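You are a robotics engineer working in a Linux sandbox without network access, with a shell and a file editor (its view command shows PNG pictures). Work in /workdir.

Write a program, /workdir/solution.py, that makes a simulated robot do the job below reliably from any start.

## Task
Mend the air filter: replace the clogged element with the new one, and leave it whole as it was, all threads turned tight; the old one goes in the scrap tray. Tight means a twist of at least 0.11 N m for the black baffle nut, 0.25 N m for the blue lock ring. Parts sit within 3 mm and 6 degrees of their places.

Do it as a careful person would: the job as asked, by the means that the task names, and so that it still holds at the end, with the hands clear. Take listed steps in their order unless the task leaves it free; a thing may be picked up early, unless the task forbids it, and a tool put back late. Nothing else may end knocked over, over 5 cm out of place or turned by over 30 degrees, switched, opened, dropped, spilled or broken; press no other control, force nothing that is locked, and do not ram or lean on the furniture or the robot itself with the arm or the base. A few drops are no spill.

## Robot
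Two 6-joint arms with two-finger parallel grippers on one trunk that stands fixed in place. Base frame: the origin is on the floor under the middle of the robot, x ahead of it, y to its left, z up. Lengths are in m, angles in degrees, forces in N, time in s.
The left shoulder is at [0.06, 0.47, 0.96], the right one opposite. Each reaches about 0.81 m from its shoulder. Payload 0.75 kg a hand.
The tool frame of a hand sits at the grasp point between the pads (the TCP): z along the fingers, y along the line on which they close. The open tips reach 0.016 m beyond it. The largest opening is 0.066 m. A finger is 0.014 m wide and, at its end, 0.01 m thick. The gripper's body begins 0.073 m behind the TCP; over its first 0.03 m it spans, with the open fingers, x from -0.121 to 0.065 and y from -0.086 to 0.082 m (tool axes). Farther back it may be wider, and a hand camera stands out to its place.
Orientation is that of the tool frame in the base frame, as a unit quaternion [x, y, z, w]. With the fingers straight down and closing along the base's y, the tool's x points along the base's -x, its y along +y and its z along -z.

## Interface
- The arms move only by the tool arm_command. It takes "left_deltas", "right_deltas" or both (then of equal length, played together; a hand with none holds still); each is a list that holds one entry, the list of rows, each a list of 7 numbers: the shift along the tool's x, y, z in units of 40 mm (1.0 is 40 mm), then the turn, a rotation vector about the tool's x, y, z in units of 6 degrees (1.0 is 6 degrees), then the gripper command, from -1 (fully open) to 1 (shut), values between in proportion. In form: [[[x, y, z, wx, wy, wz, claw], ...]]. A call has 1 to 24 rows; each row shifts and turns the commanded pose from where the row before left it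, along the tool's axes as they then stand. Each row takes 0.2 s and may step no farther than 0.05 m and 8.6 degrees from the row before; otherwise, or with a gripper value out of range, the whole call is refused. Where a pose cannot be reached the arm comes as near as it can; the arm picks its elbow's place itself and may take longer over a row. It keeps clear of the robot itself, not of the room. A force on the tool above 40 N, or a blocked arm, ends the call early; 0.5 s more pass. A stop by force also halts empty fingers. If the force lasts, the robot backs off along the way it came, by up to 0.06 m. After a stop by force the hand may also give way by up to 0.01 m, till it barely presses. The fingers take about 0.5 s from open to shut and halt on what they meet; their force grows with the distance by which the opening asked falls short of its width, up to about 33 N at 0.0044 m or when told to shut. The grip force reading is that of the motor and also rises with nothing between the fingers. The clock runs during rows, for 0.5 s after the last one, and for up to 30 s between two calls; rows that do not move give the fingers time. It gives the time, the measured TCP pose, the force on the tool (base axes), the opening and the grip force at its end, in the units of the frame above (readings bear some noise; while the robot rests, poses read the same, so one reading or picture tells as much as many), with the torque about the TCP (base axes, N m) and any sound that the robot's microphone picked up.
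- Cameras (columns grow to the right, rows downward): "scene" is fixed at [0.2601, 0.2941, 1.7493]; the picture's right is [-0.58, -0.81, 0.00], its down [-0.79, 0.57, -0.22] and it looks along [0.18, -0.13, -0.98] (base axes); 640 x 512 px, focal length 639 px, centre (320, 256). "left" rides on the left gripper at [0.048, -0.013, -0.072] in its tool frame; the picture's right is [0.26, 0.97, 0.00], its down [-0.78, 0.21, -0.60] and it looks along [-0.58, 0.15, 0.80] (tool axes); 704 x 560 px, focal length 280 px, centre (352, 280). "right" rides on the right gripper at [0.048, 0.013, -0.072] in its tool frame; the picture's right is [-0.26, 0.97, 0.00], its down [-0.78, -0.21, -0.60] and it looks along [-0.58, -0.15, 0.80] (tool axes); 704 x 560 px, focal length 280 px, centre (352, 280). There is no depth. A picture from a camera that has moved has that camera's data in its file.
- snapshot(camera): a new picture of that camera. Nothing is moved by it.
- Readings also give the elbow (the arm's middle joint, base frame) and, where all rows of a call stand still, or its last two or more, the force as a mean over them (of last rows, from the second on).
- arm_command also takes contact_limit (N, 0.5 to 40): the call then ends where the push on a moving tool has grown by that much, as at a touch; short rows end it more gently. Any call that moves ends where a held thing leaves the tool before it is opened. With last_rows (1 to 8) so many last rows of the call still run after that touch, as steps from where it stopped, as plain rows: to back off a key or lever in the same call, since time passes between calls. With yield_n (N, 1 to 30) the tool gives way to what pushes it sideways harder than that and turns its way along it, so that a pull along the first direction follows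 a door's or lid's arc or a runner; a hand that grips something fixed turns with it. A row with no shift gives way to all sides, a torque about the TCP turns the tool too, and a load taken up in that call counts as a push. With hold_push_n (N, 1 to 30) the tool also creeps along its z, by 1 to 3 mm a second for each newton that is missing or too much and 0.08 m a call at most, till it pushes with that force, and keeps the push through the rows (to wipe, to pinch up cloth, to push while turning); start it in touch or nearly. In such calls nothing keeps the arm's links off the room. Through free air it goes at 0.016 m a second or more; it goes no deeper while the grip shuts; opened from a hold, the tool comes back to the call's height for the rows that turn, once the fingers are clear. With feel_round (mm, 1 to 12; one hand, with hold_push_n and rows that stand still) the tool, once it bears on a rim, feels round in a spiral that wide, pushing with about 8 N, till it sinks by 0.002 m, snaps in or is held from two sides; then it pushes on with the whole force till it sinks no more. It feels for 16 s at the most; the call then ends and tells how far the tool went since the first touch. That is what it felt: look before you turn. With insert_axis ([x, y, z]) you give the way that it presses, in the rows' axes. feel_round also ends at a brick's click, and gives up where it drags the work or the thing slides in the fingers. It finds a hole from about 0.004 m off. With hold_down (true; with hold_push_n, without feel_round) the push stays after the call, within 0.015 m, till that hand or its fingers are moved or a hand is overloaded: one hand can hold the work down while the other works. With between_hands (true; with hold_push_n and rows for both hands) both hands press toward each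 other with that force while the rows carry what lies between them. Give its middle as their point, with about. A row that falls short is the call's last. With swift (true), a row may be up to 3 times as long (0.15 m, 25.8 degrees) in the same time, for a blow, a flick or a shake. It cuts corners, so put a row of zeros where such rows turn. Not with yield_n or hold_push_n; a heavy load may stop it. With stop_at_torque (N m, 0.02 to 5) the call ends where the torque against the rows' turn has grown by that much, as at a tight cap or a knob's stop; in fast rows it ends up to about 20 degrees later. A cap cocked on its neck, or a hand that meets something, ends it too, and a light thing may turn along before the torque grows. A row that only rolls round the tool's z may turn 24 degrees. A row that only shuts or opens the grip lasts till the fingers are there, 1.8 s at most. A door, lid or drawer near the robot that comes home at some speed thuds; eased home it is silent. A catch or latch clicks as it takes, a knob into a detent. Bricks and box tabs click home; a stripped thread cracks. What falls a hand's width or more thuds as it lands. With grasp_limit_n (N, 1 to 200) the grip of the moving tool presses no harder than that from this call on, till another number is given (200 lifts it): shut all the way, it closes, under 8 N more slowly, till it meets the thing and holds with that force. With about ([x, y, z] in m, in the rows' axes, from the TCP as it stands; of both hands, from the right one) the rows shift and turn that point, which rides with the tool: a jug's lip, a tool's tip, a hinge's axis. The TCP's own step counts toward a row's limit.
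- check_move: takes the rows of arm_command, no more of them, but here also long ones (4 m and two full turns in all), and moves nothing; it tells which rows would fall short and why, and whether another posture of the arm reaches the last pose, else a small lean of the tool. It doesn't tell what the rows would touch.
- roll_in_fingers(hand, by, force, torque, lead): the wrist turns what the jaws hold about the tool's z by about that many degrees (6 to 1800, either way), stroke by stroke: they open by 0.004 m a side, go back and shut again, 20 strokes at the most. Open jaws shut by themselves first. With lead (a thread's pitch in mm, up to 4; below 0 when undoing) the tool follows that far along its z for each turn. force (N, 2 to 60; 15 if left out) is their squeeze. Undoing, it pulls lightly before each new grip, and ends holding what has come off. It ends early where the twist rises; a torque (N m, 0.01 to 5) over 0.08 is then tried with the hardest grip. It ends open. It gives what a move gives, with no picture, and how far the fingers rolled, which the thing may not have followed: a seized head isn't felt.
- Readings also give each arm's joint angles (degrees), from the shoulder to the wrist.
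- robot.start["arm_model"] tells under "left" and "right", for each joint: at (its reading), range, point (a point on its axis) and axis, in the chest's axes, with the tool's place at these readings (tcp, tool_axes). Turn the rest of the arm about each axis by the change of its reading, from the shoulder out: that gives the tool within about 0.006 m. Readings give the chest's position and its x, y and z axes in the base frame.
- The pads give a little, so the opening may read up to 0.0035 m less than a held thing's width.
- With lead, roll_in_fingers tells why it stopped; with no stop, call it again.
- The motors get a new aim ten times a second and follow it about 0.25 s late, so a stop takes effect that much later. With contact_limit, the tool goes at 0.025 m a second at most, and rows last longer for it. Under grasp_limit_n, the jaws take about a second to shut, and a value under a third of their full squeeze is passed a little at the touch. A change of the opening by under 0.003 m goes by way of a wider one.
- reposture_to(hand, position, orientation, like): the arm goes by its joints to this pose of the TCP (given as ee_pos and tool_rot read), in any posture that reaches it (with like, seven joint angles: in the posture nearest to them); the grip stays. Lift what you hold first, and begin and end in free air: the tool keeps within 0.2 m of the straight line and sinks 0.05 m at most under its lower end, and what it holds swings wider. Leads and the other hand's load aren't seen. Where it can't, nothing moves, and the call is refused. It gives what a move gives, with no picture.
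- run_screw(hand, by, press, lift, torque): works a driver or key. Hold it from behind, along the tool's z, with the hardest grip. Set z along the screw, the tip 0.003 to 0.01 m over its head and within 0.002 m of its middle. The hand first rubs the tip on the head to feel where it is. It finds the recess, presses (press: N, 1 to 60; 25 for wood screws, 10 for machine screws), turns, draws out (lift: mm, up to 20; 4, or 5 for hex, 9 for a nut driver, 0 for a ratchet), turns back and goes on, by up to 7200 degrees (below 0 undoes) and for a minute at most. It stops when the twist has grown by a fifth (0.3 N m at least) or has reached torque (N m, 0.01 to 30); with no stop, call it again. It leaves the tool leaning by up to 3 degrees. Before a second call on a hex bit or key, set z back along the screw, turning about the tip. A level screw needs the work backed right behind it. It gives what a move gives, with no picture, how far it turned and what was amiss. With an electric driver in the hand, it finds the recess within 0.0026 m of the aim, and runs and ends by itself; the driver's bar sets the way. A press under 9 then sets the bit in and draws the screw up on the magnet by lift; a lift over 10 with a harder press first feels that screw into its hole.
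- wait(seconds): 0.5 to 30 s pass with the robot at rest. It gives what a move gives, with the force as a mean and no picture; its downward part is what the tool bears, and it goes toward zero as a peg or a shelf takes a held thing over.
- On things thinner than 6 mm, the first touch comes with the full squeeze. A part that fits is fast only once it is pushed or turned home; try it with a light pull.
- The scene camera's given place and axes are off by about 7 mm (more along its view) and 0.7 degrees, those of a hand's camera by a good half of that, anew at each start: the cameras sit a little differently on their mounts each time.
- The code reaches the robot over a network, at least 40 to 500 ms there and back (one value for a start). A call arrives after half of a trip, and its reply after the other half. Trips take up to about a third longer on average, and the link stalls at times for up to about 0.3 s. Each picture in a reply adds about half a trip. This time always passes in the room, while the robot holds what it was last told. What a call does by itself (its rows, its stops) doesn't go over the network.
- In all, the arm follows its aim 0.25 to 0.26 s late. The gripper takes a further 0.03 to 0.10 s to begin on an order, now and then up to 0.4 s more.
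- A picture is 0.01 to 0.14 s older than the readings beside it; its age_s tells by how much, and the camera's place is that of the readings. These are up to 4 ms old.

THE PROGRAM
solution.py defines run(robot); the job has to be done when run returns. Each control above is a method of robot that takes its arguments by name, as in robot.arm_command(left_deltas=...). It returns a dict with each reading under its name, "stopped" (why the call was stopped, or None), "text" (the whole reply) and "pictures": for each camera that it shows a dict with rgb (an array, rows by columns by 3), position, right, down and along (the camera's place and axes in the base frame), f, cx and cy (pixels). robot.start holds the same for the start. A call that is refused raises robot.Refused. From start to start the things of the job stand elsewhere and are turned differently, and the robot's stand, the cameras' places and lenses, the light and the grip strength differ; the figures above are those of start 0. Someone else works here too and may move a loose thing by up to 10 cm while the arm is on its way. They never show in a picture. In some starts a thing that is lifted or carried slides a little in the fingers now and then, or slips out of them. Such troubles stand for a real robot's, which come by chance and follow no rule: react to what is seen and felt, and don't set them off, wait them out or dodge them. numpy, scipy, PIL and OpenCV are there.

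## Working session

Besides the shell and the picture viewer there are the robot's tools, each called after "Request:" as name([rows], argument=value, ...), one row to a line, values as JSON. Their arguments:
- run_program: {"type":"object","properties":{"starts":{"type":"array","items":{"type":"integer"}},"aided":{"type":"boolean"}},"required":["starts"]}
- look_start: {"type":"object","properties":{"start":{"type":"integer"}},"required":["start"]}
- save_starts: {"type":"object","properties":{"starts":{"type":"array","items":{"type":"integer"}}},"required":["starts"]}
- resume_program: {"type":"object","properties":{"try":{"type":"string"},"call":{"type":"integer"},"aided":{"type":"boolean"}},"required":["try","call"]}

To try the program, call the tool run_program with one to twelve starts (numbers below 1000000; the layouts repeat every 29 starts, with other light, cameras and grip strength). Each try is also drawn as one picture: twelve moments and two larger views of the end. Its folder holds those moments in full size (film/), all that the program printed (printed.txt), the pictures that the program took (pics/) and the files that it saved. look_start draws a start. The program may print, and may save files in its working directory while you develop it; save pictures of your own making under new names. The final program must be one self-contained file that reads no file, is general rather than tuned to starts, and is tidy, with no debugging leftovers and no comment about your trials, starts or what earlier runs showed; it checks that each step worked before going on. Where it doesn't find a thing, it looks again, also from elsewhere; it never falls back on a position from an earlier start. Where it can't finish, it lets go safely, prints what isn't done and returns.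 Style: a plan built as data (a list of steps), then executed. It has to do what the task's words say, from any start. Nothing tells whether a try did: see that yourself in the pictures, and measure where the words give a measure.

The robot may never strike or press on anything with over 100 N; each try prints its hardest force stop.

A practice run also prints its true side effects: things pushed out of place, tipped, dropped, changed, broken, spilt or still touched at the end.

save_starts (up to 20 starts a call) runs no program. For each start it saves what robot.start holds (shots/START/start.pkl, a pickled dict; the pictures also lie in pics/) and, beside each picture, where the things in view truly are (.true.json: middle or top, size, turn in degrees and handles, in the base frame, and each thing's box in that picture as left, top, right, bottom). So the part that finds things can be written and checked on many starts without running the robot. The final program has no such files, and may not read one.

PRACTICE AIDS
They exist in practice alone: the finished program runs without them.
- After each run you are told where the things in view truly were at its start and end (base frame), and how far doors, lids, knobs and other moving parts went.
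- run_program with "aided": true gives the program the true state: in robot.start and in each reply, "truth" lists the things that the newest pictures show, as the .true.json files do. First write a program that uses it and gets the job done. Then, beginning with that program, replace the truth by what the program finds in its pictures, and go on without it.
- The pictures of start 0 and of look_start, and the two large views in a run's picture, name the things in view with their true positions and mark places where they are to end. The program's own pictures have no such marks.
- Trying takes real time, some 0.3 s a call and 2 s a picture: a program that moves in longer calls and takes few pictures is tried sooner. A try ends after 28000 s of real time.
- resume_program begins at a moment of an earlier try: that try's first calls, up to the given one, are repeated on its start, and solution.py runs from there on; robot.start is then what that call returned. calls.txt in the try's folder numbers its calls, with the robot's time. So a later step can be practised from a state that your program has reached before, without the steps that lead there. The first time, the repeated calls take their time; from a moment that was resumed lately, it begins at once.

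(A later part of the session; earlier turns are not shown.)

```bash
cd /workdir; cat src/e_job.py src/f_run.py
```

```text
# ---------------------------------------------------------------- the job

PINCH = 0.008        # the pads bear this far beyond the TCP
OVER_STUD = 0.112    # a part held this high clears the filter's stud
STROKE = 150         # the wrist's reading at either end of a stroke
LIGHT, FIRM, HARDEST = 10, 20, 200       # grips


class Job:
    """What is known of the bench, and the steps of the job."""

    def __init__(self, robot):
        self.robot = robot
        self.arms = [Arm(robot, "left"), Arm(robot, "right")]
        self.hand = self.arms[0]
        element = dict(grip_height=0.028, width=0.0236, lying_tilt=90, rest=0.059, leeway=0.003, reversible=True)
        self.parts = {
            "bowl": Part("bowl", "blue", RING + BOWL + DRAIN, bowl_model, bowl_model,
                         grip_height=0.050, width=0.0368, lying_tilt=100, rest=0.0544, leeway=0.0035, sink=0.005),
            "nut": Part("baffle nut", "black", NUT, nut_model, nut_model,
                        grip_height=0.021, width=0.0215, lying_tilt=103, rest=0.095, leeway=0.0005),
            "old": Part("clogged element", "brown", ELEMENT, element_model, close_element_model, **element),
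            "new": Part("new element", "white", ELEMENT, element_model, close_element_model, **element),
        }
        self.threads = {
            "ring": Thread("lock ring", self.parts["bowl"], ring_model,
                           grip_height=0.0206, width=0.0577, pitch=0.002, seat=RING_SEAT, twist=0.5),
            "nut": Thread("baffle nut", self.parts["nut"], nut_model,
                          grip_height=0.0225, width=0.0215, pitch=0.001, seat=0.089, twist=0.24),
        }
        for thread in self.threads.values():
            thread.part.pose = standing(thread.seat * UP)
        self.parts["old"].pose = standing(element["rest"] * UP)
        self.tray, self.rim = None, []
        self.free = np.zeros(GRID.shape[:2], bool)       # where bare bench has been seen
        self.blocked = np.zeros(GRID.shape[:2], bool)

    # -------- seeing

    def on_axis(self):
        """The columns that stand on the filter's axis."""
        columns = [(0.016, 0.05, 0.06), (0.004, 0.06, 0.104)]
        for part in self.parts.values():
            if part.on_filter and all(arm.load is not part for arm in self.arms):
                columns += [(radius + 0.002, low + part.pose[2, 3], high + part.pose[2, 3] + 0.003)
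                            for radius, low, high in part.columns]
        return columns

    def look(self, arm):
        """Take a picture, and bring the hold on a carried part, the arm's place and the map up to date."""
        view = arm.look()
        if arm.load:
            self.measure_hold(arm, view)
            view.blind |= covered(view, apply(arm.load.pose, arm.load.points)) > 0
        arm.placed = arm.place_by(view, base_model(self.on_axis()))
        if arm.load:
            arm.load.pose = arm.tool @ arm.hold
        if arm.calibrated:
            self.free |= from_above(view, "green", 0.0)[0] > 0.9
        return view

    def measure_hold(self, arm, view):
        """Find how a carried part sits in the fingers; it may have slid."""
        tool, part, fits = arm.tool, arm.load, []
        for slide in (0, -0.003, 0.003, -0.006, 0.006, -0.009, -0.012):
            guess = raised(tool @ arm.hold, slide)
            fits.append(Fit(view, part.close_model, guess, [0.003, 0.0006, 0.003, 0.008, 0.06, 1e-4], (8, 5, 3, 2)))
            if fits[0].support > 0.8:
                break
        best = max(fits, key=lambda fit: fit.support - 0.05 * (fit is not fits[0]))
        if best.support > 0.55:
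            arm.hold = inv(tool) @ best.pose
        part.pose = tool @ arm.hold
        return best.support

    def sight(self, view, part):
        """Update a part's pose from a view: near where it was, else anywhere on the bench or on the filter."""
        found = [(0.0, None)] if part.pose is None else [fit_part(view, part, part.pose)]
        if found[0][0] < (0.6 if part.on_filter else 0.8):
            found.append(search_part(view, part))
            if part.lost:
                found += [fit_part(view, part, standing((part.rest + extra) * UP)) for extra in (0, 0.005, 0.01)]
        support, pose = max(found, key=lambda fit: fit[0])
        if support < 0.5 or support < 0.62 and pose[2, 3] < 0.04:
            return False
        part.pose, part.lost = pose, False
        return True

    def stations(self, near):
        """Poses from which to search the bench, those for a last known place first."""
        home = unit(sum(arm.shoulder for arm in self.arms) * (1, 1, 0))
        side = np.cross(UP, home)
        places = [0.06 * home + across * side for across in (0.0, -0.15, 0.15, -0.3, 0.3)]
        if near is not None:
            places.sort(key=lambda place: norm(place[:2] - near[:2]))
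        for height, turns in ((0.2, (0, 100)), (0.17, (-100, 165))):
            for place in places:
                arm = min(self.arms, key=lambda arm: norm(place - arm.shoulder) - 0.1 * (arm is self.hand))
                reach = (place - arm.shoulder) * (1, 1, 0)
                point = place - unit(reach) * max(0.0, norm(reach) - 0.54)
                for turn in turns:
                    yield arm, pointing_down(point + height * UP, arm.bearing(point) + turn)

    def hunt(self, name, near, found):
        """Look from one station after another until found(view) holds."""
        for arm, tool in self.stations(near):
            if not any(other.load for other in self.arms if other is not arm):
                self.travel(arm, tool)
                if found(self.look(arm)):
                    return
        raise Trouble(f"the {name} is nowhere to be seen")

    def locate(self, part):
        near = None if part.pose is None else part.pose[:3, 3]
        self.hunt(part.name, near, lambda view: self.sight(view, part))

    def sight_tray(self, view):
        corners = find_tray(view)
        if corners is not None:
            self.tray = corners.mean(0)
            self.rim = np.linspace(corners, np.roll(corners, 1, 0), 8, endpoint=False).reshape(-1, 3)
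        return corners is not None

    # -------- room to move

    def things(self, without=None):
        """What stands on the bench, as columns (x, y, radius, top)."""
        things = [(0, 0, 0.043, 0.046), (0, 0, 0.026, 0.06), (0, -0.028, 0.066, 0.014), (0, 0.028, 0.066, 0.014),
                  (0, 0, 0.016, 0.105)]
        if self.tray is not None:
            things += [(*self.tray[:2], 0.075, 0.004), *((x, y, 0.008, 0.03) for x, y, _ in self.rim)]
        for part in self.parts.values():
            if part.pose is not None and part is not without and all(arm.load is not part for arm in self.arms):
                points = apply(part.pose, part.points)
                middle = points[:, :2].mean(0)
                things.append((*middle, norm(points[:, :2] - middle, axis=1).max(), points[:, 2].max()))
        return np.array(things)

    def room(self):
        """For each cell, how far it lies within the bench that is bare or bears known things."""
        known = ndimage.binary_closing(self.free, iterations=2)
        for x, y, radius, _ in self.things():
            known |= norm(GRID[..., :2] - (x, y), axis=-1) < radius + 0.02
        known &= ~self.blocked
        return CELL * (ndimage.distance_transform_edt(known) - ndimage.distance_transform_edt(~known))

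    def best_pose(self, arm, options, part):
        """Of (cost, tool pose, ...) the cheapest in reach at which the hand clears all but part, or None."""
        things, room, rated = self.things(part), self.room(), []
        shape = np.r_[hand_points(part.gape), hand_points(part.gape) - 0.04 * UP]
        for cost, tool, *rest in options:
            points = apply(tool, shape)
            aside = norm(points[:, None, :2] - things[:, :2], axis=2) - things[:, 2]
            gap = np.maximum(aside, points[:, 2:] - things[:, 3]).min()
            if gap > 0.001 and points[:, 2].min() > 0.0005 and apply(arm.bench, points)[:, 0].min() > TRUNK_FRONT:
                cells = ((points[:, :2] - GRID[0, 0, :2]) / CELL).T
                overhang = np.clip(0.015 - ndimage.map_coordinates(room, cells, order=1, mode="nearest"), 0, None)
                wrist = abs(wrap(yaw_of(tool) - arm.bearing(tool[:3, 3])))
                cost += 400 * max(0.0, 0.018 - gap) + 30 * overhang.max() + 30 * overhang.mean() + wrist / 300
                rated.append((cost, tool, *rest))
        for option in sorted(rated, key=lambda option: option[0]):
            if all(arm.solve(raised(option[1], height)) is not None for height in (0.0, 0.04)):
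                return option
        return None

    def free_spots(self, part, takers):
        """(cost, place) on the bare bench, near the filter, where these arms can set a part down and take it up."""
        places, things, room = GRID[..., :2], self.things(part), self.room()
        aside = norm(places[..., None, :] - things[:, :2], axis=-1) - things[:, 2]
        score = (2 * np.minimum(np.minimum(room, aside.min(-1)), part.radius + 0.02) + 0.6 * np.minimum(room, 0.09)
                 + 0.6 * np.minimum(aside[..., things[:, 3] > 0.07].min(-1), 0.11)
                 + 0.5 * np.minimum(aside.min(-1), 0.06) - 0.15 * norm(places, axis=-1))
        for arm in takers:
            reach = norm(places - arm.shoulder[:2], axis=-1)
            score -= 3 * np.clip(0.28 - reach, 0, None) + 3 * np.clip(reach - 0.555, 0, None)
        score[np.minimum(room, aside.min(-1)) < part.radius + 0.004] = -np.inf
        spots = []
        while len(spots) < 12 and score.max() > -np.inf:
            spots.append((-100 * score.max(), GRID.reshape(-1, 3)[score.argmax()]))
            score[norm(GRID - spots[-1][1], axis=-1) < 0.04] = -np.inf
        return spots

    # -------- moving

    def rest(self, arm):
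        """Take a hand up and back, away from the work."""
        middle = sum(other.shoulder for other in self.arms) / 2
        across = unit(arm.shoulder - middle)
        ahead = unit(-middle - across * (-middle @ across) - UP * -middle[2])
        place = arm.shoulder + 0.3 * ahead - 0.06 * across + 0.06 * UP
        if norm(arm.tool[:3, 3] - place) > 0.05:
            self.rise(arm, arm.tool)
            arm.move(pointing_down(place, arm.bearing(place)))

    def safe_height(self, arm, tool):
        """The TCP's height at which the hand and its load pass over everything."""
        points = hand_points(OPEN)
        if arm.load:
            points = np.r_[points, apply(arm.hold, arm.load.points)]
        return self.things()[:, 3].max() + 0.022 - min((points @ pose[2, :3]).min() for pose in (tool, arm.tool))

    def rise(self, arm, toward):
        lack = self.safe_height(arm, toward) - arm.tool[2, 3]
        if lack > 0.008:
            arm.move(arm.in_reach(raised(arm.tool, lack)), step=0.015)

    def travel(self, arm, tool):
        """Go over everything to a pose, or to the place above it if it lies lower."""
        for other in self.arms:
            if other is not arm:
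                self.rest(other)
        self.rise(arm, tool)
        arm.move(arm.in_reach(raised(tool, max(0.0, self.safe_height(arm, tool) - tool[2, 3]))))

    def press(self, arm, tool, step):
        """Go down to a pose, and on beyond it by a few such steps until something holds the hand up."""
        for depth in np.arange(4) * step + step - 0.001:
            if arm.move(raised(tool, -depth), step=0.003, learn=False)[2] < -0.001 - 0.65 * step:
                return

    def withdraw(self, arm, part):
        """Let go and draw the fingers back along themselves until they are clear of the part."""
        arm.ease()
        arm.open(part.gape)
        part.turn += yaw_of(arm.tool)
        arm.move(arm.in_reach(arm.tool @ frame(origin=-(part.height - part.grip_height + 0.035) * UP)), step=0.01)

    # -------- taking up and setting down

    def grasps(self, part, leans):
        """The ways to take a part as it stands or lies: (cost, tool pose). To hold it askew costs more."""
        axis, tilt, ways = part.pose[:3, 2], tilt_of(part.pose), []
        middle = apply(part.pose, (part.grip_height - PINCH) * UP if tilt < 45 else part.waist) + 0.002 * UP * (tilt > 45)
        heading = math.degrees(math.atan2(axis[1], axis[0]))
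        for yaw in (heading, heading + 180) if 12 < tilt < 168 else range(0, 360, 15):
            for lean in leans:
                tool = pointing_down(middle, yaw) @ frame(turned((0, lean, 0))) @ frame(origin=-PINCH * UP)
                along = -tool[:3, 2] @ axis
                ways.append((math.degrees(math.acos(np.clip(abs(along) if part.reversible else along, -1, 1))) / 10, tool))
        return ways

    def pick(self, arm, part, tool):
        """Take a part up with the planned grasp, unless it is no longer as the plan had it."""
        planned = part.pose
        self.travel(arm, pointing_down(tool[:3, 3], yaw_of(tool)))
        arm.open(OPEN)
        for back in (part.height - part.grip_height + TIP + 0.012, 0.0, 0.0):
            if not self.sight(self.look(arm), part):
                return self.locate(part)
            shift = apply(part.pose, part.waist) - apply(planned, part.waist)
            if norm(shift) > 0.015 or abs(part.pose[:3, 2] @ planned[:3, 2]) < 0.96:
                return
            aim = frame(origin=shift) @ tool @ frame(origin=-back * UP)
            if back:
                arm.open(part.gape)
                if tilt_of(tool) < 179:
                    self.travel(arm, aim)
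                arm.move(arm.in_reach(aim), step=0.015)
            elif norm(aim[:3, 3] - arm.tool[:3, 3]) > 0.0012:
                arm.move(aim, step=0.01, within=0.0008)
        arm.shut(FIRM, part.width)
        hold = inv(arm.tool) @ part.pose
        if part.reversible and hold[2, 2] > 0:
            hold = hold @ frame(turned((0, 180, 0)), part.height * UP)
        hold[1, 3], axis = 0.0, unit(hold[:3, 2] * (1, 0, 1))
        hold[:3, :3] = np.c_[np.cross((0, -1, 0), axis), (0, -1, 0), axis]
        arm.load, arm.hold = part, hold
        part.turn -= yaw_of(arm.tool)
        lift = OVER_STUD - part.pose[2, 3] if part.on_filter else 0.03
        arm.move(arm.in_reach(raised(arm.tool, max(lift, 0.01))), step=0.005)
        self.look(arm)

    def set_down(self, arm, spots):
        """Stand the carried part at one of spots(), or as nearly upright as the hand can turn it."""
        part = arm.load
        for _ in range(4):
            _, tool, resting = self.plan_place(arm, spots())
            self.travel(arm, tool)
            view = self.look(arm)
            bare, seen = from_above(view, "green", 0.0)
            near = norm(GRID[..., :2] - resting[:2, 3], axis=-1) < part.radius + 0.008
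            taken = near & seen & (bare + from_above(view, "yellow", 0.0)[0] < 0.5)
            if taken.sum() < 8:
                break
            self.blocked |= taken
        arm.move(raised(resting @ inv(arm.hold), 0.02), step=0.015)
        self.look(arm)
        self.press(arm, resting @ inv(arm.hold), 0.0035)
        part.pose = arm.tool @ arm.hold
        self.withdraw(arm, part)

    def plan_place(self, arm, spots):
        """(cost, tool pose, part's pose) for resting the carried part at the best of these spots."""
        part, options = arm.load, []
        tilts = {np.sign(arm.slant) * max(0.0, abs(arm.slant) - lean) for lean in (52, 44, 36, 28, 15)}
        for tilt in tilts:
            for cost, spot in spots:
                for yaw in range(0, 360, 15):
                    resting = standing(spot, yaw) @ part.resting(tilt)
                    options.append((cost + abs(tilt) / 4, resting @ inv(arm.hold), resting))
        option = self.best_pose(arm, options, part)
        if option is None:
            raise Trouble(f"the {arm.name} hand cannot set the {part.name} down")
        return option

    def fetch(self, part):
        """Get a part into the working hand, gripped along its axis; if need be, stand it up or hand it on first."""
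        for _ in range(10):
            if self.hand.load is part and abs(self.hand.slant) < 15:
                return
            holders = [arm for arm in self.arms if arm.load]
            if holders:
                self.put_by(holders[0])
            elif part.pose is None or part.lost:
                self.locate(part)
            else:
                self.pick(*self.plan_pick(part))
        raise Trouble(f"the {part.name} could not be taken up")

    def plan_pick(self, part):
        """(arm, part, tool pose): the working hand from straight above if it can, else the nearer hand."""
        arms = sorted(self.arms, key=lambda arm: norm(arm.shoulder - part.pose[:3, 3]) - 0.05 * (arm is self.hand))
        ways = [(arm, (0, 15, -15, 28, -28, 38, -38, 46, -46)) for arm in arms]
        for arm, leans in [(self.hand, [0])] * (tilt_of(part.pose) < 12) + ways:
            option = self.best_pose(arm, self.grasps(part, leans), part)
            if option is not None:
                return arm, part, option[1]
        part.lost = True
        raise Trouble(f"neither hand can reach the {part.name}")

    def put_by(self, arm):
        """Set the carried part down on a free spot that the working hand reaches."""
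        part = arm.load
        self.set_down(arm, lambda: self.free_spots(part, {arm, self.hand}))
        self.confirm(arm, part)

    def confirm(self, arm, part):
        """See where a part has come to rest."""
        if not self.sight(self.look(arm), part):
            self.locate(part)

    # -------- threads

    def thread_height(self, thread):
        """Look, and return the height of a part on its thread."""
        part, view = thread.part, self.look(self.hand)
        fits = [Fit(view, thread.model, standing((0, 0, part.pose[2, 3] + shift)), [4e-4, 4e-4, 0.003, 0.004, 0.004, 1e-4])
                for shift in (-0.002, 0, 0.002)]
        fit = max(fits, key=lambda fit: fit.count)
        if fit.support < 0.55:
            raise Trouble(f"the {thread.name} is not seen on its thread")
        part.pose = standing(fit.pose[2, 3] * UP)
        return fit.pose[2, 3]

    def over_thread(self, thread, wrist, above=0.0):
        place = (thread.part.pose[2, 3] + thread.grip_height + above) * UP
        return pointing_down(place, self.hand.bearing(place) + wrist)

    def straddle(self, thread, wrist):
        """Bring the open fingers down round a threaded part."""
        arm = self.hand
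        self.travel(arm, self.over_thread(thread, wrist))
        arm.open(OPEN)
        for above in (0.03, 0.012):
            self.look(arm)
            arm.move(self.over_thread(thread, wrist, above), step=0.01, within=0.0015)

    def grip_thread(self, thread, wrist, force):
        self.hand.move(self.over_thread(thread, wrist), step=0.005, within=0.0008)
        self.hand.shut(force, thread.width)

    def swing_back(self, thread, start):
        self.hand.open(min(OPEN, thread.width + 0.024))
        self.hand.roll(start)

    # -------- the steps

    def survey(self):
        """Find the filter: in the first pictures, else with each hand held out in one direction after another."""
        stations = [(arm, bearing) for bearing in (0, 35, -35) for arm in self.arms]
        views = [View(picture) for picture in self.robot.start["pictures"].values()]
        while not any(arm.state[6:].any() for arm in self.arms):
            support, pose = max((find_filter(view, BENCH_HEIGHTS) for view in views), key=lambda found: found[0])
            if support > 0.6:
                for arm in self.arms:
                    arm.state[6:] = *pose[:3, 3], yaw_of(pose)
            elif stations:
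                arm, bearing = stations.pop(0)
                heading = bearing - 30 * np.sign(arm.shoulder[1])
                arm.move(pointing_down(arm.shoulder + turned((0, 0, heading)) @ (0.4, 0, 0.08), heading))
                views = [arm.look(), View(self.robot.snapshot(camera="scene")["pictures"]["scene"])]
            else:
                raise Trouble("the filter is nowhere to be seen")
        self.hand = min(self.arms, key=lambda arm: norm(arm.shoulder))
        for arm in sorted(self.arms, key=lambda arm: arm is self.hand):
            self.calibrate(arm)

    def calibrate(self, arm):
        """Learn where the camera sits on the hand and where the hand is against the filter's plate."""
        toward = unit(arm.shoulder * (1, 1, 0))
        place = toward * max(0.02, norm(arm.shoulder[:2]) - 0.5) + 0.2 * UP
        good, mounted = 0, False
        for turn in (0, 60, -60, 30, -30, 110, -110) if arm is self.hand else (0, 40, -40, 20, -20, 0):
            self.travel(arm, pointing_down(place, arm.bearing(place) + turn))
            mounted = mounted or arm.find_mount()
            if mounted and not arm.calibrated:
                view = arm.look()
                support, pose = find_filter(view, (-0.02, 0.0, 0.02))
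                arm.calibrated = support > 0.6 and arm.place_by(view, base_model(self.on_axis()), pose)
            if arm.calibrated:
                view = self.look(arm)
                good += arm.placed
                self.sight_tray(view)
                if good > 1 or self.parts["new"].pose is None:
                    self.sight(view, self.parts["new"])
            if good == 3:
                return
        if not good:
            raise Trouble(f"the {arm.name} hand's camera does not make out the filter's plate")

    def find_the_rest(self):
        if self.tray is None:
            self.hunt("scrap tray", None, self.sight_tray)
        if self.parts["new"].pose is None:
            self.locate(self.parts["new"])

    def unscrew(self, key):
        """Turn a part back, stroke by stroke, until it is well off its seat and rises no more."""
        thread = self.threads[key]
        if self.hand.load or not thread.part.on_filter:
            return
        self.straddle(thread, -STROKE)
        heights = [self.thread_height(thread)]
        if not thread.gauged:
            thread.seat, thread.gauged = heights[0], True
        for _ in range(16):
            self.grip_thread(thread, -STROKE, FIRM if heights[-1] - thread.seat > 0.6 * thread.pitch else HARDEST)
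            self.hand.roll(STROKE)
            self.swing_back(thread, -STROKE)
            heights.append(self.thread_height(thread))
            if len(heights) > 2 and heights[-1] - thread.seat > 0.003 and heights[-1] - heights[-3] < 0.7 * thread.pitch:
                thread.part.rest = np.mean(heights[-2:])
                return
        raise Trouble(f"the {thread.name} does not come off its thread")

    def set_aside(self, key):
        part = self.parts[key]
        if part.on_filter or self.hand.load is part:
            self.fetch(part)
            self.put_by(self.hand)
        if part.on_filter:
            raise Trouble(f"the {part.name} is still on the filter")

    def in_tray(self, part):
        return not part.on_filter and norm(part.pose[:2, 3] - self.tray[:2]) < 0.045

    def scrap(self, key):
        part, arm = self.parts[key], self.hand
        if arm.load is part or not self.in_tray(part):
            self.fetch(part)
            self.travel(arm, self.plan_place(arm, [(0, self.tray)])[1])
            if not self.sight_tray(self.look(arm)):
                self.hunt("scrap tray", self.tray, self.sight_tray)
            self.set_down(arm, lambda: [(0, self.tray + 0.004 * UP)])
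        self.travel(arm, pointing_down(self.tray + 0.17 * UP, yaw_of(arm.tool)))
        self.sight_tray(self.look(arm))
        self.confirm(arm, part)
        if not self.in_tray(part):
            raise Trouble(f"the {part.name} is not in the scrap tray")

    def mount(self, key):
        """Lower a part over the filter's stud until it bears, and let go only when it is seen to sit there."""
        part, arm = self.parts[key], self.hand
        self.fetch(part)
        yaw = arm.bearing((0, 0)) + np.clip(wrap(-part.turn - arm.bearing((0, 0))), -90, 90)

        def at(height, nudge=(0, 0)):
            spin = turn_of((pointing_down((0, 0, 0), yaw) @ arm.hold)[:3, :3])[2]
            return standing((*nudge, height), spin) @ inv(arm.hold)

        self.travel(arm, at(OVER_STUD))
        for nudge in ((0, 0), (0, 0), (0.0015, 0), (-0.0015, 0), (0, 0.0015), (0, -0.0015)):
            for height in np.linspace(OVER_STUD, part.rest + 0.008, 3):
                self.look(arm)
                arm.move(at(height, nudge), step=0.006, within=0.0008)
            self.press(arm, at(part.rest - part.sink, nudge), 0.0015)
            self.look(arm)
            if part.sits:
                break
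            arm.move(raised(arm.tool, OVER_STUD - part.pose[2, 3]), step=0.006)
        else:
            raise Trouble(f"the {part.name} does not go down onto its seat")
        self.withdraw(arm, part)
        part.lost = True
        self.confirm(arm, part)
        if not part.on_filter or part.pose[2, 3] > part.rest + 0.004:
            raise Trouble(f"the {part.name} does not stay in its place")

    def tighten(self, thread):
        """Turn a seated part on in small steps and let go. Returns whether the twist was reached."""
        arm, most = self.hand, 0.0
        self.grip_thread(thread, STROKE, HARDEST)
        for count in range(30):
            arm.roll(arm.command[5] - 2.5)
            most = max(most, arm.twist())
            if most >= thread.twist or (count > 8 and most < 0.1):
                break
        self.swing_back(thread, STROKE)
        return most >= thread.twist

    def screw_tight(self, key):
        thread = self.threads[key]
        self.straddle(thread, STROKE)
        heights = [self.thread_height(thread)]
        while len(heights) < 6 or heights[-6] - heights[-1] > thread.pitch:
            self.grip_thread(thread, STROKE, LIGHT)
            free = self.hand.roll(-STROKE, stop_at_torque=0.1)
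            self.swing_back(thread, STROKE)
            heights.append(self.thread_height(thread))
            stalled = not free or heights[-2] - heights[-1] < 0.4 * thread.pitch
            if stalled and heights[-1] - thread.seat < 0.002 and self.tighten(thread):
                return
        raise Trouble(f"the {thread.name} does not run home on its thread")

    def clear_hands(self):
        for arm in self.arms:
            self.rest(arm)

    # -------- when a step goes wrong

    def recover(self):
        """Stop pressing, get the hands up and find again whatever has fallen."""
        for arm in self.arms:
            arm.ease()
            if not arm.load:
                arm.open(OPEN)
            if arm.calibrated:
                self.rise(arm, arm.tool)
        for arm in self.arms:
            if arm.load and arm is not self.hand:
                self.put_by(arm)
        for part in self.parts.values():
            if part.lost:
                self.confirm(min(self.arms, key=lambda arm: norm(arm.tool[:3, 3] - part.pose[:3, 3])), part)

    def let_go(self):
        """Stand whatever is still held on the bench and take the hands away."""
        for arm in self.arms:
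            if arm.load:
                self.put_by(arm)
            arm.open(OPEN)
        if self.hand.calibrated:
            self.clear_hands()


# ---------------------------------------------------------------- the plan

ATTEMPTS = 5

# Each step: its words, what is done, and what is done first when it has to be tried again.
PLAN = [
    ("find the filter", (Job.survey,), []),
    ("find the scrap tray and the new element", (Job.find_the_rest,), []),
    ("unscrew the lock ring", (Job.unscrew, "ring"), []),
    ("set the bowl and its ring aside", (Job.set_aside, "bowl"), []),
    ("unscrew the baffle nut", (Job.unscrew, "nut"), []),
    ("set the baffle nut aside", (Job.set_aside, "nut"), []),
    ("put the clogged element in the scrap tray", (Job.scrap, "old"), []),
    ("put the new element on the filter", (Job.mount, "new"), []),
    ("put the baffle nut on the stud", (Job.mount, "nut"), []),
    ("turn the baffle nut tight", (Job.screw_tight, "nut"), [(Job.unscrew, "nut"), (Job.mount, "nut")]),
    ("put the bowl and its ring back", (Job.mount, "bowl"), []),
    ("turn the lock ring tight", (Job.screw_tight, "ring"), [(Job.unscrew, "ring"), (Job.mount, "bowl")]),
    ("take the hands clear", (Job.clear_hands,), []),
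]


def carry_out(job, words, action, repair):
    """Do one step, recovering and trying again where it goes wrong. Returns whether it was done."""
    actions = [action]
    for _ in range(ATTEMPTS):
        try:
            for method, *arguments in actions:
                method(job, *arguments)
            return True
        except (Trouble, job.robot.Refused) as trouble:
            print(f"Trying to {words}: {trouble}.")
            actions = [(Job.recover,), *repair, action]
    return False


def run(robot):
    job = Job(robot)
    for number, step in enumerate(PLAN):
        if not carry_out(job, *step):
            carry_out(job, "let go", (Job.let_go,), [])
            print("Not done:", "; ".join(words for words, *_ in PLAN[number:]) + ".")
            return
    print("The filter is mended and the clogged element is in the scrap tray.")
```

```bash
cd /workdir; cat dev/dbg.py dev/xd.py dev/x5.py dev/mk.sh dev/sum.py dev/show.py dev/ed.py dev/lib.py
```

```text
import pickle, time, os
np.set_printoptions(precision=2, suppress=True, linewidth=170)
def mm(v): return np.round(np.asarray(v)*1000,1).tolist()
class D: job=None; calls=0; F=None; log=[]; truth={}; t=0; out=None; step=''
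def P(*a):
    D.out=D.out or open('dbg.txt','w'); print(f'{D.t:.0f}/{D.calls}',*a,file=D.out,flush=True)
def state(arm,tag=''):
    T=arm.tool; r=arm.reply; h=arm.name
    P(tag,h[0],mm(T[:3,3]),'lean %.1f'%(180-tilt_of(T)),'q6 %.1f'%arm.joints[5],'lag',np.round(arm.command-arm.joints-arm.sag,1).tolist(),'op',mm(arm.opening),r[h+'_grasp_force'],'Tz',r[h+'_ft_torque'][2],(r['stopped'] or '')[:70])
NAMES={'bowl':'blue lock ring','baffle nut':'black baffle nut','clogged element':'clogged element','new element':'new element'}
def tstr(part):
    t=D.truth.get(NAMES[part.name])
    if not t or D.F is None: return ''
    return f" TRUE {np.round((np.array(t['centre'][:2])-D.F)*1000).tolist()} foot {(t['foot_top_z'][0]-.74)*1000:.0f} tilt {t['tilt']} yaw {t['yaw']}"
def pstr(p): return 'None' if p is None else f'{mm(p[:3,3])} tilt {tilt_of(p):.1f}'
class Spy:
    def __init__(s,robot): s.r=robot; s.start=robot.start; s.Refused=robot.Refused; s.see(robot.start)
    def see(s,r):
        D.t=r.get('time',D.t)
        if r.get('truth'):
            D.truth={t['name']:t for t in r['truth']}
            if D.F is None and 'yellow swirl ring' in D.truth: D.F=np.array(D.truth['yellow swirl ring']['centre'][:2])
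        for l in r['text'].split('\n'):
            if not l.startswith(('left_','right_','chest','time')) and 'stopped' not in l and l.strip() and 'truth' not in l and 'picture' not in l and 'taken' not in l and 'joints allow' not in l and 'stops so far' not in l: P('   text:',l[:150])
        return r
    def __getattr__(s,n):
        def call(**k):
            D.calls+=1; return s.see(getattr(s.r,n)(**k))
        return call
def hook(cls,name,after):
    f=getattr(cls,name)
    def g(self,*a,**k):
        try: r=f(self,*a,**k)
        except Trouble as e:
            if not getattr(e,'told',0): P('TROUBLE in',name,e); e.told=1
            raise
        after(self,r,*a,**k); return r
    g.__name__=name; setattr(cls,name,g); return g
def _look(job,v,arm):
    D.log.append(dict(tag=f'{D.t:.0f} {D.step[:22]}',pose=v.pose.copy(),tool=arm.tool,mount=arm.mount,opening=arm.opening,f=v.f,centre=v.centre,blind=np.packbits(v.blind),hand=arm.name,rgb=cv2.imencode('.jpg',v.rgb,[1,96])[1].tobytes(),hold=arm.hold if arm.load else None,load=arm.load and arm.load.name,F=D.F,truth={n:t for n,t in D.truth.items() if n in (*NAMES.values(),'clear filter bowl','scrap tray')}))
    if arm.placed and norm(arm.jump)>.002: P(f'  #{len(D.log)-1} jump',mm(arm.jump),'%.2f'%arm.fit.support,arm.fit.count)
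hook(Job,'look',_look)
hook(Job,'measure_hold',lambda job,r,arm,v:P(f'  #{len(D.log)} hold',mm(arm.hold[:3,3]),'%.1f'%math.degrees(math.atan2(arm.hold[0,2],-arm.hold[2,2])),'s %.2f'%r,'at',pstr(arm.load.pose),tstr(arm.load)))
hook(Job,'sight',lambda job,r,v,part:P(f'  #{len(D.log)-1} sight',part.name,r,pstr(part.pose),tstr(part)))
hook(Job,'sight_tray',lambda job,r,v:P(f'  #{len(D.log)-1} tray',r,job.tray))
hook(Job,'thread_height',lambda job,r,t:P(f'  #{len(D.log)-1} height',mm(r),tstr(t.part)))
hook(Job,'press',lambda job,r,arm,tool,d:state(arm,f'  press aim {mm(tool[:3,3])}'))
hook(Job,'pick',lambda job,r,arm,part,tool:P(' pick',part.name,arm.name,bool(arm.load),mm(tool[:3,3]),'yaw %.0f lean %.0f'%(yaw_of(tool),180-tilt_of(tool))))
hook(Job,'plan_place',lambda job,r,*a:P('  place cost %.1f'%r[0],pstr(r[2]),'yaw %.0f lean %.0f'%(yaw_of(r[1]),180-tilt_of(r[1]))))
hook(Arm,'shut',lambda arm,r,*a:state(arm,f'   shut n{arm.tries}'))
D.tw=[]
hook(Arm,'twist',lambda arm,r:D.tw.append(r))
def _tight(job,r,t): P('  tighten',r,D.tw); D.tw=[]
hook(Job,'tighten',_tight)
hook(Arm,'roll',lambda arm,r,*a,**k:None if r else state(arm,'  stroke stop'))
hook(Job,'recover',lambda job,r:P(' recovered'))
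hook(Arm,'move',lambda *a,**k:None)
_play=Arm.play
def play(arm,*a,**k):
    try: return _play(arm,*a,**k)
    except Trouble as e: state(arm,'  STOP'); raise
Arm.play=play
hook(Arm,'find_mount',lambda arm,r:P('  mount',arm.name,r,mm(arm.mount[:3,3])))
def _step(words,f,k):
    def g(job,*a):
        D.job=job; D.step=words
        for arm in job.arms: arm.robot=None
        rb=job.robot; job.robot=None
        pickle.dump(dict(job={n:v for n,v in job.__dict__.items() if n in('tray','rim','free','blocked')},hand=job.arms.index(job.hand),parts={n:p.pose for n,p in job.parts.items()},more={n:(p.rest,p.turn) for n,p in job.parts.items()},seats={n:(t.seat,t.gauged) for n,t in job.threads.items()},
            arms=[{n:v for n,v in arm.__dict__.items() if n not in('robot','fit','load','reply','move')} for arm in job.arms],F=D.F,calls=D.calls),open(f'step{k}.pkl' if not os.path.exists(f'step{k}.pkl') else f'step{k}_{D.calls}.pkl','wb'))
        job.robot=rb
        for arm in job.arms: arm.robot=rb
        P('STEP',k,words,'real %.0f'%(time.time()-D.t0))
        try: return getattr(job,f.__name__)(*a)
        except Trouble as e:
            if not getattr(e,'told',0): P('TROUBLE',e)
            raise
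    return g
RESUME=None
_run=run; _init=Job.__init__
def _resumed(job,robot):
    if RESUME:
        st=pickle.load(open(f'/workdir/runs/{RESUME[0]}/step{RESUME[1]}.pkl','rb')); now=robot.start
        robot.start=pickle.load(open(f'/workdir/runs/{RESUME[0]}/start.pkl','rb')); _init(job,robot)
        job.__dict__.update(st['job']); job.hand=job.arms[st['hand']]; D.F=st['F']; D.calls=st['calls']
        for n,p in st['parts'].items(): job.parts[n].pose=p
        for n,p in st.get('more',{}).items(): job.parts[n].rest,job.parts[n].turn=p
        for n,p in st.get('seats',{}).items(): job.threads[n].seat,job.threads[n].gauged=p
        for arm,a in zip(job.arms,st['arms']): arm.__dict__.update(a); arm.read(now)
    else: _init(job,robot)
    pickle.dump(robot.start,open('start.pkl','wb'))
Job.__init__=_resumed
def run(robot):
    D.t0=time.time()
    def nothing(job): pass
    Job.nothing=nothing
    PLAN.append(('end',(nothing,),[]))
    PLAN[:]=[(w,(_step(w,f,k),*a),rep) for k,(w,(f,*a),rep) in enumerate(PLAN)]
    if RESUME: del PLAN[:int(str(RESUME[1]).split('_')[0])]
    try: _run(Spy(robot))
    finally:
        pickle.dump(D.log,open('log.pkl','wb')); P({n:(t['centre'],t['tilt']) for n,t in D.truth.items() if n in NAMES.values()}); P('END real %.0f'%(time.time()-D.t0))

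# deliberate drops
class Quit(Exception): pass
def drop(job,arm):
    part=arm.load; row=lambda c:{arm.name+'_deltas':[[[0]*6+[c]]]}
    job.robot.arm_command(**row(max(-1,1-2*(part.width+.012)/OPEN)))
    job.robot.arm_command(**{arm.name+'_deltas':[[[0]*6+[max(-1,1-2*(part.width+.012)/OPEN)]]*3]}); 
    arm.claw=max(-1,1-2*(part.width+.012)/OPEN); x,y,_=arm.tool[:3,3]; arm.load=None
    part.pose,part.lost=standing((x,y,part.rest*(math.hypot(x,y)<.015))),True
    job.robot.wait(seconds=2)
    job.robot.snapshot(camera=arm.name); job.robot.snapshot(camera='scene')
    P('DROPPED',part.name,'from',mm(arm.tool[:3,3]),tstr(part), D.truth.get('clear filter bowl',{}) if part.name=='bowl' else '')
    if D.truth[NAMES[part.name]]['centre'][2]<.7: raise Quit
def fetch(job,part):
    if not carry_out(job,'fetch',(lambda job:job.fetch(part),),[]): raise Quit
    arm=job.hand; P('FETCHED',tstr(part),mm(arm.hold[:3,3]),'slant %.1f'%arm.slant)
def drops(job,key,cases):
    part=job.parts[key]; arm=job.hand
    for where,h in cases:
        fetch(job,part)
        if where=='axis':
            def at(z): return standing((0,0,z),turn_of((pointing_down((0,0,0),arm.bearing((0,0)))@arm.hold)[:3,:3])[2])@inv(arm.hold)
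            job.travel(arm,at(OVER_STUD)); job.look(arm); arm.move(at(max(OVER_STUD,part.rest+h)),within=.0015); job.look(arm); arm.move(at(part.rest+h),step=.006,within=.0015)
        elif where=='side':
            spot=unit(job.free_spots(part,{arm})[0][1])*h
            tool=standing(spot+.127*UP,turn_of((pointing_down((0,0,0),arm.bearing((0,0)))@arm.hold)[:3,:3])[2])@inv(arm.hold)
            job.travel(arm,tool)
        else:
            tool=job.plan_place(arm,job.free_spots(part,{arm}))[1]
            job.travel(arm,raised(tool,h)); arm.move(arm.in_reach(raised(tool,h)))
        drop(job,arm)
        carry_out(job,'recover',(Job.recover,),[])
    fetch(job,part)

# deliberate drops
class Quit(Exception): pass
def drop(job,arm):
    part=arm.load; row=lambda c:{arm.name+'_deltas':[[[0]*6+[c]]]}
    job.robot.arm_command(**row(max(-1,1-2*(part.width+.012)/OPEN)))
    job.robot.arm_command(**{arm.name+'_deltas':[[[0]*6+[max(-1,1-2*(part.width+.012)/OPEN)]]*3]}); 
    arm.claw=max(-1,1-2*(part.width+.012)/OPEN); x,y,_=arm.tool[:3,3]; arm.load=None
    part.pose,part.lost=standing((x,y,part.rest*(math.hypot(x,y)<.015))),True
    job.robot.wait(seconds=2)
    job.robot.snapshot(camera=arm.name); job.robot.snapshot(camera='scene')
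    P('DROPPED',part.name,'from',mm(arm.tool[:3,3]),tstr(part), D.truth.get('clear filter bowl',{}) if part.name=='bowl' else '')
    if D.truth[NAMES[part.name]]['centre'][2]<.7: raise Quit
def fetch(job,part):
    if not carry_out(job,'fetch',(lambda job:job.fetch(part),),[]): raise Quit
    arm=job.hand; P('FETCHED',tstr(part),mm(arm.hold[:3,3]),'slant %.1f'%arm.slant)
def drops(job,key,cases):
    part=job.parts[key]; arm=job.hand
    for where,h in cases:
        fetch(job,part)
        if where=='axis':
            def at(z): return standing((0,0,z),turn_of((pointing_down((0,0,0),arm.bearing((0,0)))@arm.hold)[:3,:3])[2])@inv(arm.hold)
            job.travel(arm,at(OVER_STUD)); job.look(arm); arm.move(at(max(OVER_STUD,part.rest+h)),within=.0015); job.look(arm); arm.move(at(part.rest+h),step=.006,within=.0015)
        elif where=='side':
            spot=unit(job.free_spots(part,{arm})[0][1])*h
            tool=standing(spot+.127*UP,turn_of((pointing_down((0,0,0),arm.bearing((0,0)))@arm.hold)[:3,:3])[2])@inv(arm.hold)
            job.travel(arm,tool)
        else:
            tool=job.plan_place(arm,job.free_spots(part,{arm}))[1]
            job.travel(arm,raised(tool,h)); arm.move(arm.in_reach(raised(tool,h)))
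        drop(job,arm)
        carry_out(job,'recover',(Job.recover,),[])
    fetch(job,part)

def breakaway(job,key):
    t=job.threads[key]; arm=job.hand; name=NAMES[t.part.name]
    job.straddle(t,-60); job.thread_height(t); job.grip_thread(t,-60,HARDEST); out=[]
    for k in range(22):
        arm.roll(arm.command[5]+1.5); job.robot.snapshot(camera='left'); out.append((arm.reply['left_ft_torque'][2],int(D.truth[name]['yaw'])))
    P('BREAKAWAY',key,' '.join(f'{a}/{b}' for a,b in out)); job.swing_back(t,0); job.screw_tight(key)
def short(job):
    arm=job.hand; job.rest(arm); rb=job.robot
    def go(rows): 
        r=rb.arm_command(left_deltas=[[[x,0,0,0,0,0,-1] for x in rows]]); P('SHORT',r['left_ee_pos'],r['stopped'],[l for l in r['text'].split('\n') if 'reach' in l])
    go([0]); go([-1]*9); go([0]); go([1]*9)
ORDER={(415,130):[.015,.05,.03,.07],(465,80):[.03,.07,.01,.05],(465,130):[.05,.02,.08,.04],(415,80):[.07,.04,.02,.06],(315,80):[.022,.06,.035,.045],(365,130):[.04,.012,.06,.025]}
def exp(job):
    order=ORDER.get(tuple(int(round(v*200))*5 for v in D.F))
    if not order:
        for k,step in enumerate(PLAN0[2:-1],2):
            assert carry_out(job,*step)
            if k in (9,11): breakaway(job,step[1][1])
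        short(job); return
    for step in PLAN0[2:3]: assert carry_out(job,*step)
    try: drops(job,'bowl',[('side',r) for r in order])
    except Quit: P('QUIT')
_hunt=Job.hunt
def hunt(job,*a):
    D.hunts=getattr(D,'hunts',0)+1
    if D.hunts>6: raise Quit
    return _hunt(job,*a)
Job.hunt=hunt
Job.exp=exp; PLAN0=PLAN[:]
PLAN[2:]=[('exp',(exp,),[])]
Job.let_go=lambda job:None
ATTEMPTS=2
#!/bin/bash
cd /workdir; cat src/[a-y]_*.py dev/dbg.py "$1" > solution.py; python3 -c "import ast;ast.parse(open('/workdir/solution.py').read())"
import re,sys,glob
for d in sorted(glob.glob('/workdir/runs/'+sys.argv[1])):
    print('==',d.split('/')[-1]); step='';h=[];hold=[]
    for l in open(d+'/dbg.txt'):
        l=l.strip()
        if ' STEP ' in l:
            if h and len(sys.argv)>2: print('  ',step,h)
            step=l.split('STEP')[1].split()[0]; h=[]
        m=re.search(r'height (\S+) ',l)
        if m: h.append(float(m[1]))
        if 'tighten' in l: print('   s'+step,'tighten',l.split('tighten')[1].strip()[-60:],'n',len(h),'dz %.1f'%(h[0]-h[-1]))
        elif re.search('TROUBLE|STOP|text|pick .*False',l) or (re.search('sight .* False',l) and step not in '01'): print('   s'+step,l[:170])
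        m=re.search(r'(sight .* True|hold .* at) \[(\S+), (\S+), (\S+)\] tilt (\S+)  TRUE \[(\S+), (\S+)\] foot (\S+) tilt (\S+)',l)
        if m and float(m[9])<10:
            e=((float(m[2])-float(m[6]))**2+(float(m[3])-float(m[7]))**2)**.5
            if e>6: print('   s'+step,'OFF',l[:150])
import pickle,sys,cv2,numpy as np
# show.py log cols scale crop(x0,y0,x1,y1|-) idx...
L=pickle.load(open(sys.argv[1],'rb')); cols=int(sys.argv[2]); sc=float(sys.argv[3]); c=sys.argv[4]
if len(sys.argv)==5:
    print([(i,l['tag']) for i,l in enumerate(L)]); sys.exit()
ims=[]
for i in map(int,sys.argv[5:]):
    im=L[i]['rgb']
    if isinstance(im,bytes): im=cv2.imdecode(np.frombuffer(im,np.uint8),1)
    im=im[:,:,::-1]
    if c!='-': x0,y0,x1,y1=map(int,c.split(',')); im=im[y0:y1,x0:x1]
    im=cv2.resize(im,None,fx=sc,fy=sc,interpolation=cv2.INTER_CUBIC if sc>1 else cv2.INTER_AREA).copy()
    cv2.putText(im,f"{i} {L[i]['tag']}",(4,16),0,.5,(0,0,255),1); ims.append(im)
while len(ims)%cols: ims.append(ims[0]*0)
cv2.imwrite('/tmp/m.png',np.vstack([np.hstack(ims[i:i+cols]) for i in range(0,len(ims),cols)]))
def sub(path, old, new):
    s=open(path).read(); assert s.count(old)==1,(path,old[:60],s.count(old)); open(path,'w').write(s.replace(old,new))
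def redo(path, name, new):
    """replace a def (method or function) by name"""
    import re
    s=open(path).read(); m=re.search(r'^( *)def '+name+r'\(',s,re.M); assert m,name
    ind=len(m[1]); lines=s[m.start():].split('\n'); n=1
    while n<len(lines) and (not lines[n].strip() or len(lines[n])-len(lines[n].lstrip())>ind): n+=1
    while not lines[n-1].strip(): n-=1
    open(path,'w').write(s[:m.start()]+new.strip('\n')+'\n'+'\n'.join(lines[n:]))
A='src/a_geo.py';B='src/b_vis.py';C='src/c_arm.py';D='src/d_bench.py';E='src/e_job.py';F='src/f_run.py'
import glob,pickle,json,sys,time
src=''.join(open(f).read() for f in sorted(glob.glob('/workdir/src/[a-y]_*.py')))
exec(compile(src,'src','exec'))
np.set_printoptions(precision=2,suppress=True,linewidth=170)
def mm(v): return np.round(np.asarray(v)*1000,1).tolist()
def logview(l):
    rgb=l["rgb"]
    if isinstance(rgb,bytes): rgb=cv2.imdecode(np.frombuffer(rgb,np.uint8),1)
    P=l['pose']; v=View(dict(rgb=rgb,f=l['f'],cx=l['centre'][0],cy=l['centre'][1],right=P[:3,0],down=P[:3,1],along=P[:3,2],position=P[:3,3]))
    v.blind=np.unpackbits(l['blind']).reshape(v.blind.shape).astype(bool); return v
def truths(s):
    T={}
    for f in glob.glob(f'/workdir/shots/{s}/**/*.true.json',recursive=True):
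        d=json.load(open(f)); d=d if isinstance(d,list) else d.get('things',d)
        for t in d: T[t['name']]=t
    return T
def start(s): return pickle.load(open(f'/workdir/shots/{s}/start.pkl','rb'))
def draw(v,model,pose,scale=3,size=70,col=(0,0,255),im=None):
    rel=inv(v.pose)@pose; c=v.project(apply(pose,[0,0,.01])); x0,y0=(c-size).astype(int)
    if im is None: im=cv2.warpAffine(v.rgb[:,:,::-1],np.array([[scale,0,-x0*scale+(scale-1)/2],[0,scale,-y0*scale+(scale-1)/2]],float),(2*size*scale,2*size*scale),flags=cv2.INTER_CUBIC)
    for ch,o in model(inv(rel)[:3,3]):
        for p in outline_in(v,rel,o)[0]: cv2.circle(im,tuple(((p-(x0,y0))*scale-.5).round().astype(int).tolist()),1,col,-1)
    return im
def sheet(ims,cols,path='/tmp/m.png'):
    ims=list(ims)
    while len(ims)%cols: ims.append(ims[0]*0)
    cv2.imwrite(path,np.vstack([np.hstack(ims[i:i+cols]) for i in range(0,len(ims),cols)]))
import re,types
def parts(): 
    class R: pass
    job=Job.__new__(Job); ini=Arm.__init__; Arm.__init__=lambda *a:None
    Job.__init__(job,None); Arm.__init__=ini; return job
def cases(pattern):
    out=[]
    for d in sorted(glob.glob('/workdir/runs/'+pattern)):
        try: L=pickle.load(open(d+'/log.pkl','rb'))
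        except Exception: continue
        step=''
        for l in open(d+'/dbg.txt'):
            if ' STEP ' in l: step=l
            m=re.search(r'#(\d+) (sight|hold|height) (.*) TRUE \[(\S+), (\S+)\] foot (\S+) tilt (\S+)',l)
            if not m: continue
            i=int(m[1]); txt=m[3] if m[2]=='sight' else step
            key='bowl' if 'bowl' in txt or 'ring' in txt else 'nut' if 'nut' in txt else 'old' if 'clogged' in txt else 'new'
            if i<len(L): out.append(dict(run=d.split('/')[-1],i=i,kind=m[2],key=key,p=np.array([float(m[4]),float(m[5]),float(m[6])])/1000,tilt=float(m[7]),l=L[i]))
    return out
def fingers_only(v,l):
    a=Arm.__new__(Arm); a.mount=l['mount']; v.blind[:]=False
    for piece in finger_hulls(l['opening']): v.blind|=covered(v,apply(v.pose@inv(l['mount']),piece))>0
    return v
```

```bash
cd /workdir; for r in runs/025_start127 runs/025_start129; do echo == $r; ls $r | head; grep -E "BREAKAWAY|SHORT" $r/dbg.txt | cut -c1-220; done
```

```text
== runs/025_start127
calls.txt
dbg.txt
film
film.png
log.pkl
pics
printed.txt
solution.py
start.pkl
step0.pkl
859/435 BREAKAWAY nut -0.11/24 -0.12/24 -0.11/24 -0.1/24 -0.1/24 -0.02/24 -0.04/24 -0.02/24 -0.06/25 -0.12/25 -0.18/25 -0.19/26 -0.11/27 -0.18/29 -0.14/30 -0.09/31 -0.11/33 -0.09/34 -0.1/36 -0.1/38 -0.12/39 -0.12/41
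1131/591 BREAKAWAY ring -0.36/83 -0.34/84 -0.33/85 -0.36/87 -0.24/89 -0.25/90 -0.25/91 -0.05/94 -0.02/95 -0.09/97 0.03/98 0.02/100 -0.05/101 -0.02/103 -0.02/104 -0.13/105 -0.01/107 0.02/109 -0.09/109 -0.02/112 -0.1/113 0
1192/623 SHORT [0.3516, 0.4088, 1.0242] None []
1194/624 SHORT [0.5942, 0.3635, 1.026] None ['left hand out of reach, approached as far as the arm can: row 7 (row 7: the arm is stretched; short by 0.034 m and 0.0 degrees)']
1196/625 SHORT [0.5943, 0.3634, 1.0259] None []
1199/626 SHORT [0.2441, 0.4298, 1.0221] None []
== runs/025_start129
calls.txt
dbg.txt
film
film.png
log.pkl
pics
printed.txt
solution.py
start.pkl
step0.pkl
713/437 BREAKAWAY nut -0.1/39 -0.1/39 -0.08/39 -0.19/39 -0.18/40 -0.22/41 -0.19/42 -0.18/44 -0.17/45 -0.16/47 -0.16/48 -0.14/50 -0.11/52 -0.1/53 -0.13/55 -0.11/56 -0.11/58 -0.09/59 -0.09/61 -0.09/62 -0.05/63 -0.09/65
931/595 BREAKAWAY ring -0.41/143 -0.53/143 -0.47/145 -0.35/147 -0.27/148 -0.23/150 -0.22/152 -0.23/153 -0.09/155 -0.04/157 -0.11/158 -0.03/160 -0.06/161 -0.02/163 -0.08/165 -0.02/166 -0.07/168 -0.06/169 -0.11/170 -0.08/1
982/628 SHORT [0.3429, 0.4088, 1.02] None []
984/629 SHORT [0.5958, 0.3623, 1.0221] None ['left hand out of reach, approached as far as the arm can: row 7 (row 7: the arm is stretched; short by 0.021 m and 0.0 degrees)']
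985/630 SHORT [0.5956, 0.3622, 1.0193] None []
988/631 SHORT [0.246, 0.427, 1.0224] None []
```

```bash
cd /workdir; for r in 14 2 3 1 12 123; do echo == $r; grep -E "DROPPED|FETCHED|QUIT" runs/025_start$r/dbg.txt | cut -c1-420; grep -E "TROUBLE" runs/025_start$r/dbg.txt | cut -c1-120 | head -5; done; grep -l "out of reach" runs/0*/dbg.txt
```

```text
== 14
137/73 FETCHED  TRUE [-1.0, 0.0] foot 106 tilt 0 yaw -43.0 [-1.9, 0.5, 54.5] slant 0.7
146/80 DROPPED bowl from [12.1, 6.2, 178.9]  TRUE [0.0, 0.0] foot 54 tilt 0 yaw -44.0 {'name': 'clear filter bowl', 'centre': [0.415, 0.13, 0.831], 'size': [0.049, 0.048, 0.079], 'yaw': -96.0, 'tilt': 0, 'foot_top_z': [0.792, 0.871]}
165/97 FETCHED  TRUE [1.0, -1.0] foot 108 tilt 0 yaw -44.0 [-2.4, 0.5, 53.9] slant 1.4
174/104 DROPPED bowl from [44.9, 18.1, 181.2]  TRUE [144.0, 49.0] foot 0 tilt 175 yaw -94.0 {'name': 'clear filter bowl', 'centre': [0.548, 0.18, 0.768], 'size': [0.049, 0.048, 0.079], 'yaw': -55.0, 'tilt': 131, 'foot_top_z': [0.716, 0.819]}
786/333 QUIT
321/161 TROUBLE in recover the bowl is nowhere to be seen
477/220 TROUBLE in recover the bowl is nowhere to be seen
786/333 TROUBLE in recover the bowl is nowhere to be seen
== 2
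135/73 FETCHED  TRUE [1.0, -1.0] foot 107 tilt 0 yaw -23.0 [-1.5, 0.6, 55.4] slant -1.6
144/80 DROPPED bowl from [13.4, 24.8, 182.7]  TRUE [18.0, 27.0] foot 80 tilt 23 yaw -20.0 {'name': 'clear filter bowl', 'centre': [0.487, 0.114, 0.871], 'size': [0.049, 0.048, 0.079], 'yaw': -86.0, 'tilt': 14, 'foot_top_z': [0.825, 0.918]}
784/321 QUIT
298/140 TROUBLE in recover the bowl is nowhere to be seen
462/202 TROUBLE in recover the bowl is nowhere to be seen
784/321 TROUBLE in recover the bowl is nowhere to be seen
== 3
166/73 FETCHED  TRUE [0.0, 0.0] foot 102 tilt 0 yaw -46.0 [-0.5, 0.2, 55.2] slant -1.2
178/80 DROPPED bowl from [33.3, 37.8, 181.4]  TRUE [83.0, 91.0] foot 0 tilt 135 yaw -32.0 {'name': 'clear filter bowl', 'centre': [0.547, 0.218, 0.766], 'size': [0.049, 0.048, 0.079], 'yaw': -1.0, 'tilt': 119, 'foot_top_z': [0.717, 0.815]}
316/144 QUIT
== 1
144/69 FETCHED  TRUE [1.0, -1.0] foot 108 tilt 0 yaw -38.0 [-3.2, 0.7, 55.3] slant 0.7
155/76 DROPPED bowl from [-51.6, -48.0, 182.8]  TRUE [-124.0, -11.0] foot -5 tilt 132 yaw 169.0 {'name': 'clear filter bowl', 'centre': [0.29, 0.069, 0.765], 'size': [0.049, 0.048, 0.079], 'yaw': -135.0, 'tilt': 116, 'foot_top_z': [0.719, 0.811]}
862/318 QUIT
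327/137 TROUBLE in recover the bowl is nowhere to be seen
506/199 TROUBLE in recover the bowl is nowhere to be seen
862/318 TROUBLE in recover the bowl is nowhere to be seen
== 12
140/76 FETCHED  TRUE [0.0, 0.0] foot 106 tilt 0 yaw -32.0 [-1.6, 0.1, 54.5] slant 0.4
149/83 DROPPED bowl from [18.8, 9.5, 181.9]  TRUE [19.0, 10.0] foot 85 tilt 17 yaw -31.0 {'name': 'clear filter bowl', 'centre': [0.342, 0.094, 0.878], 'size': [0.049, 0.048, 0.079], 'yaw': -86.0, 'tilt': 17, 'foot_top_z': [0.831, 0.925]}
176/105 FETCHED  TRUE [1.0, -2.0] foot 106 tilt 0 yaw -22.0 [-3.2, 0.3, 55.2] slant 1.2
185/112 DROPPED bowl from [55.5, 22.9, 186.1]  TRUE [146.0, 26.0] foot -11 tilt 116 yaw -133.0 {'name': 'clear filter bowl', 'centre': [0.486, 0.1, 0.762], 'size': [0.049, 0.048, 0.079], 'yaw': -103.0, 'tilt': 104, 'foot_top_z': [0.729, 0.795]}
319/180 QUIT
== 123
147/79 FETCHED  TRUE [-2.0, 2.0] foot 104 tilt 0 yaw -26.0 [-2.6, 0.4, 53.9] slant 0.9
156/86 DROPPED bowl from [36.2, -0.3, 183.2]  TRUE [174.0, 60.0] foot -12 tilt 93 yaw -47.0 {'name': 'clear filter bowl', 'centre': [0.519, 0.171, 0.762], 'size': [0.049, 0.048, 0.079], 'yaw': -48.0, 'tilt': 105, 'foot_top_z': [0.728, 0.796]}
328/186 FETCHED  TRUE [127.0, 1.0] foot 24 tilt 0 yaw 111.0 [-0.4, -1.0, 53.0] slant 0.4
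339/193 DROPPED bowl from [13.6, 1.5, 186.3]  TRUE [150.0, 23.0] foot -10 tilt 90 yaw 99.0 {'name': 'clear filter bowl', 'centre': [0.545, 0.159, 0.76], 'size': [0.049, 0.048, 0.079], 'yaw': 114.0, 'tilt': 97, 'foot_top_z': [0.724, 0.797]}
379/216 QUIT
runs/016_start15/dbg.txt
runs/022_start12/dbg.txt
runs/025_start127/dbg.txt
runs/025_start129/dbg.txt
```

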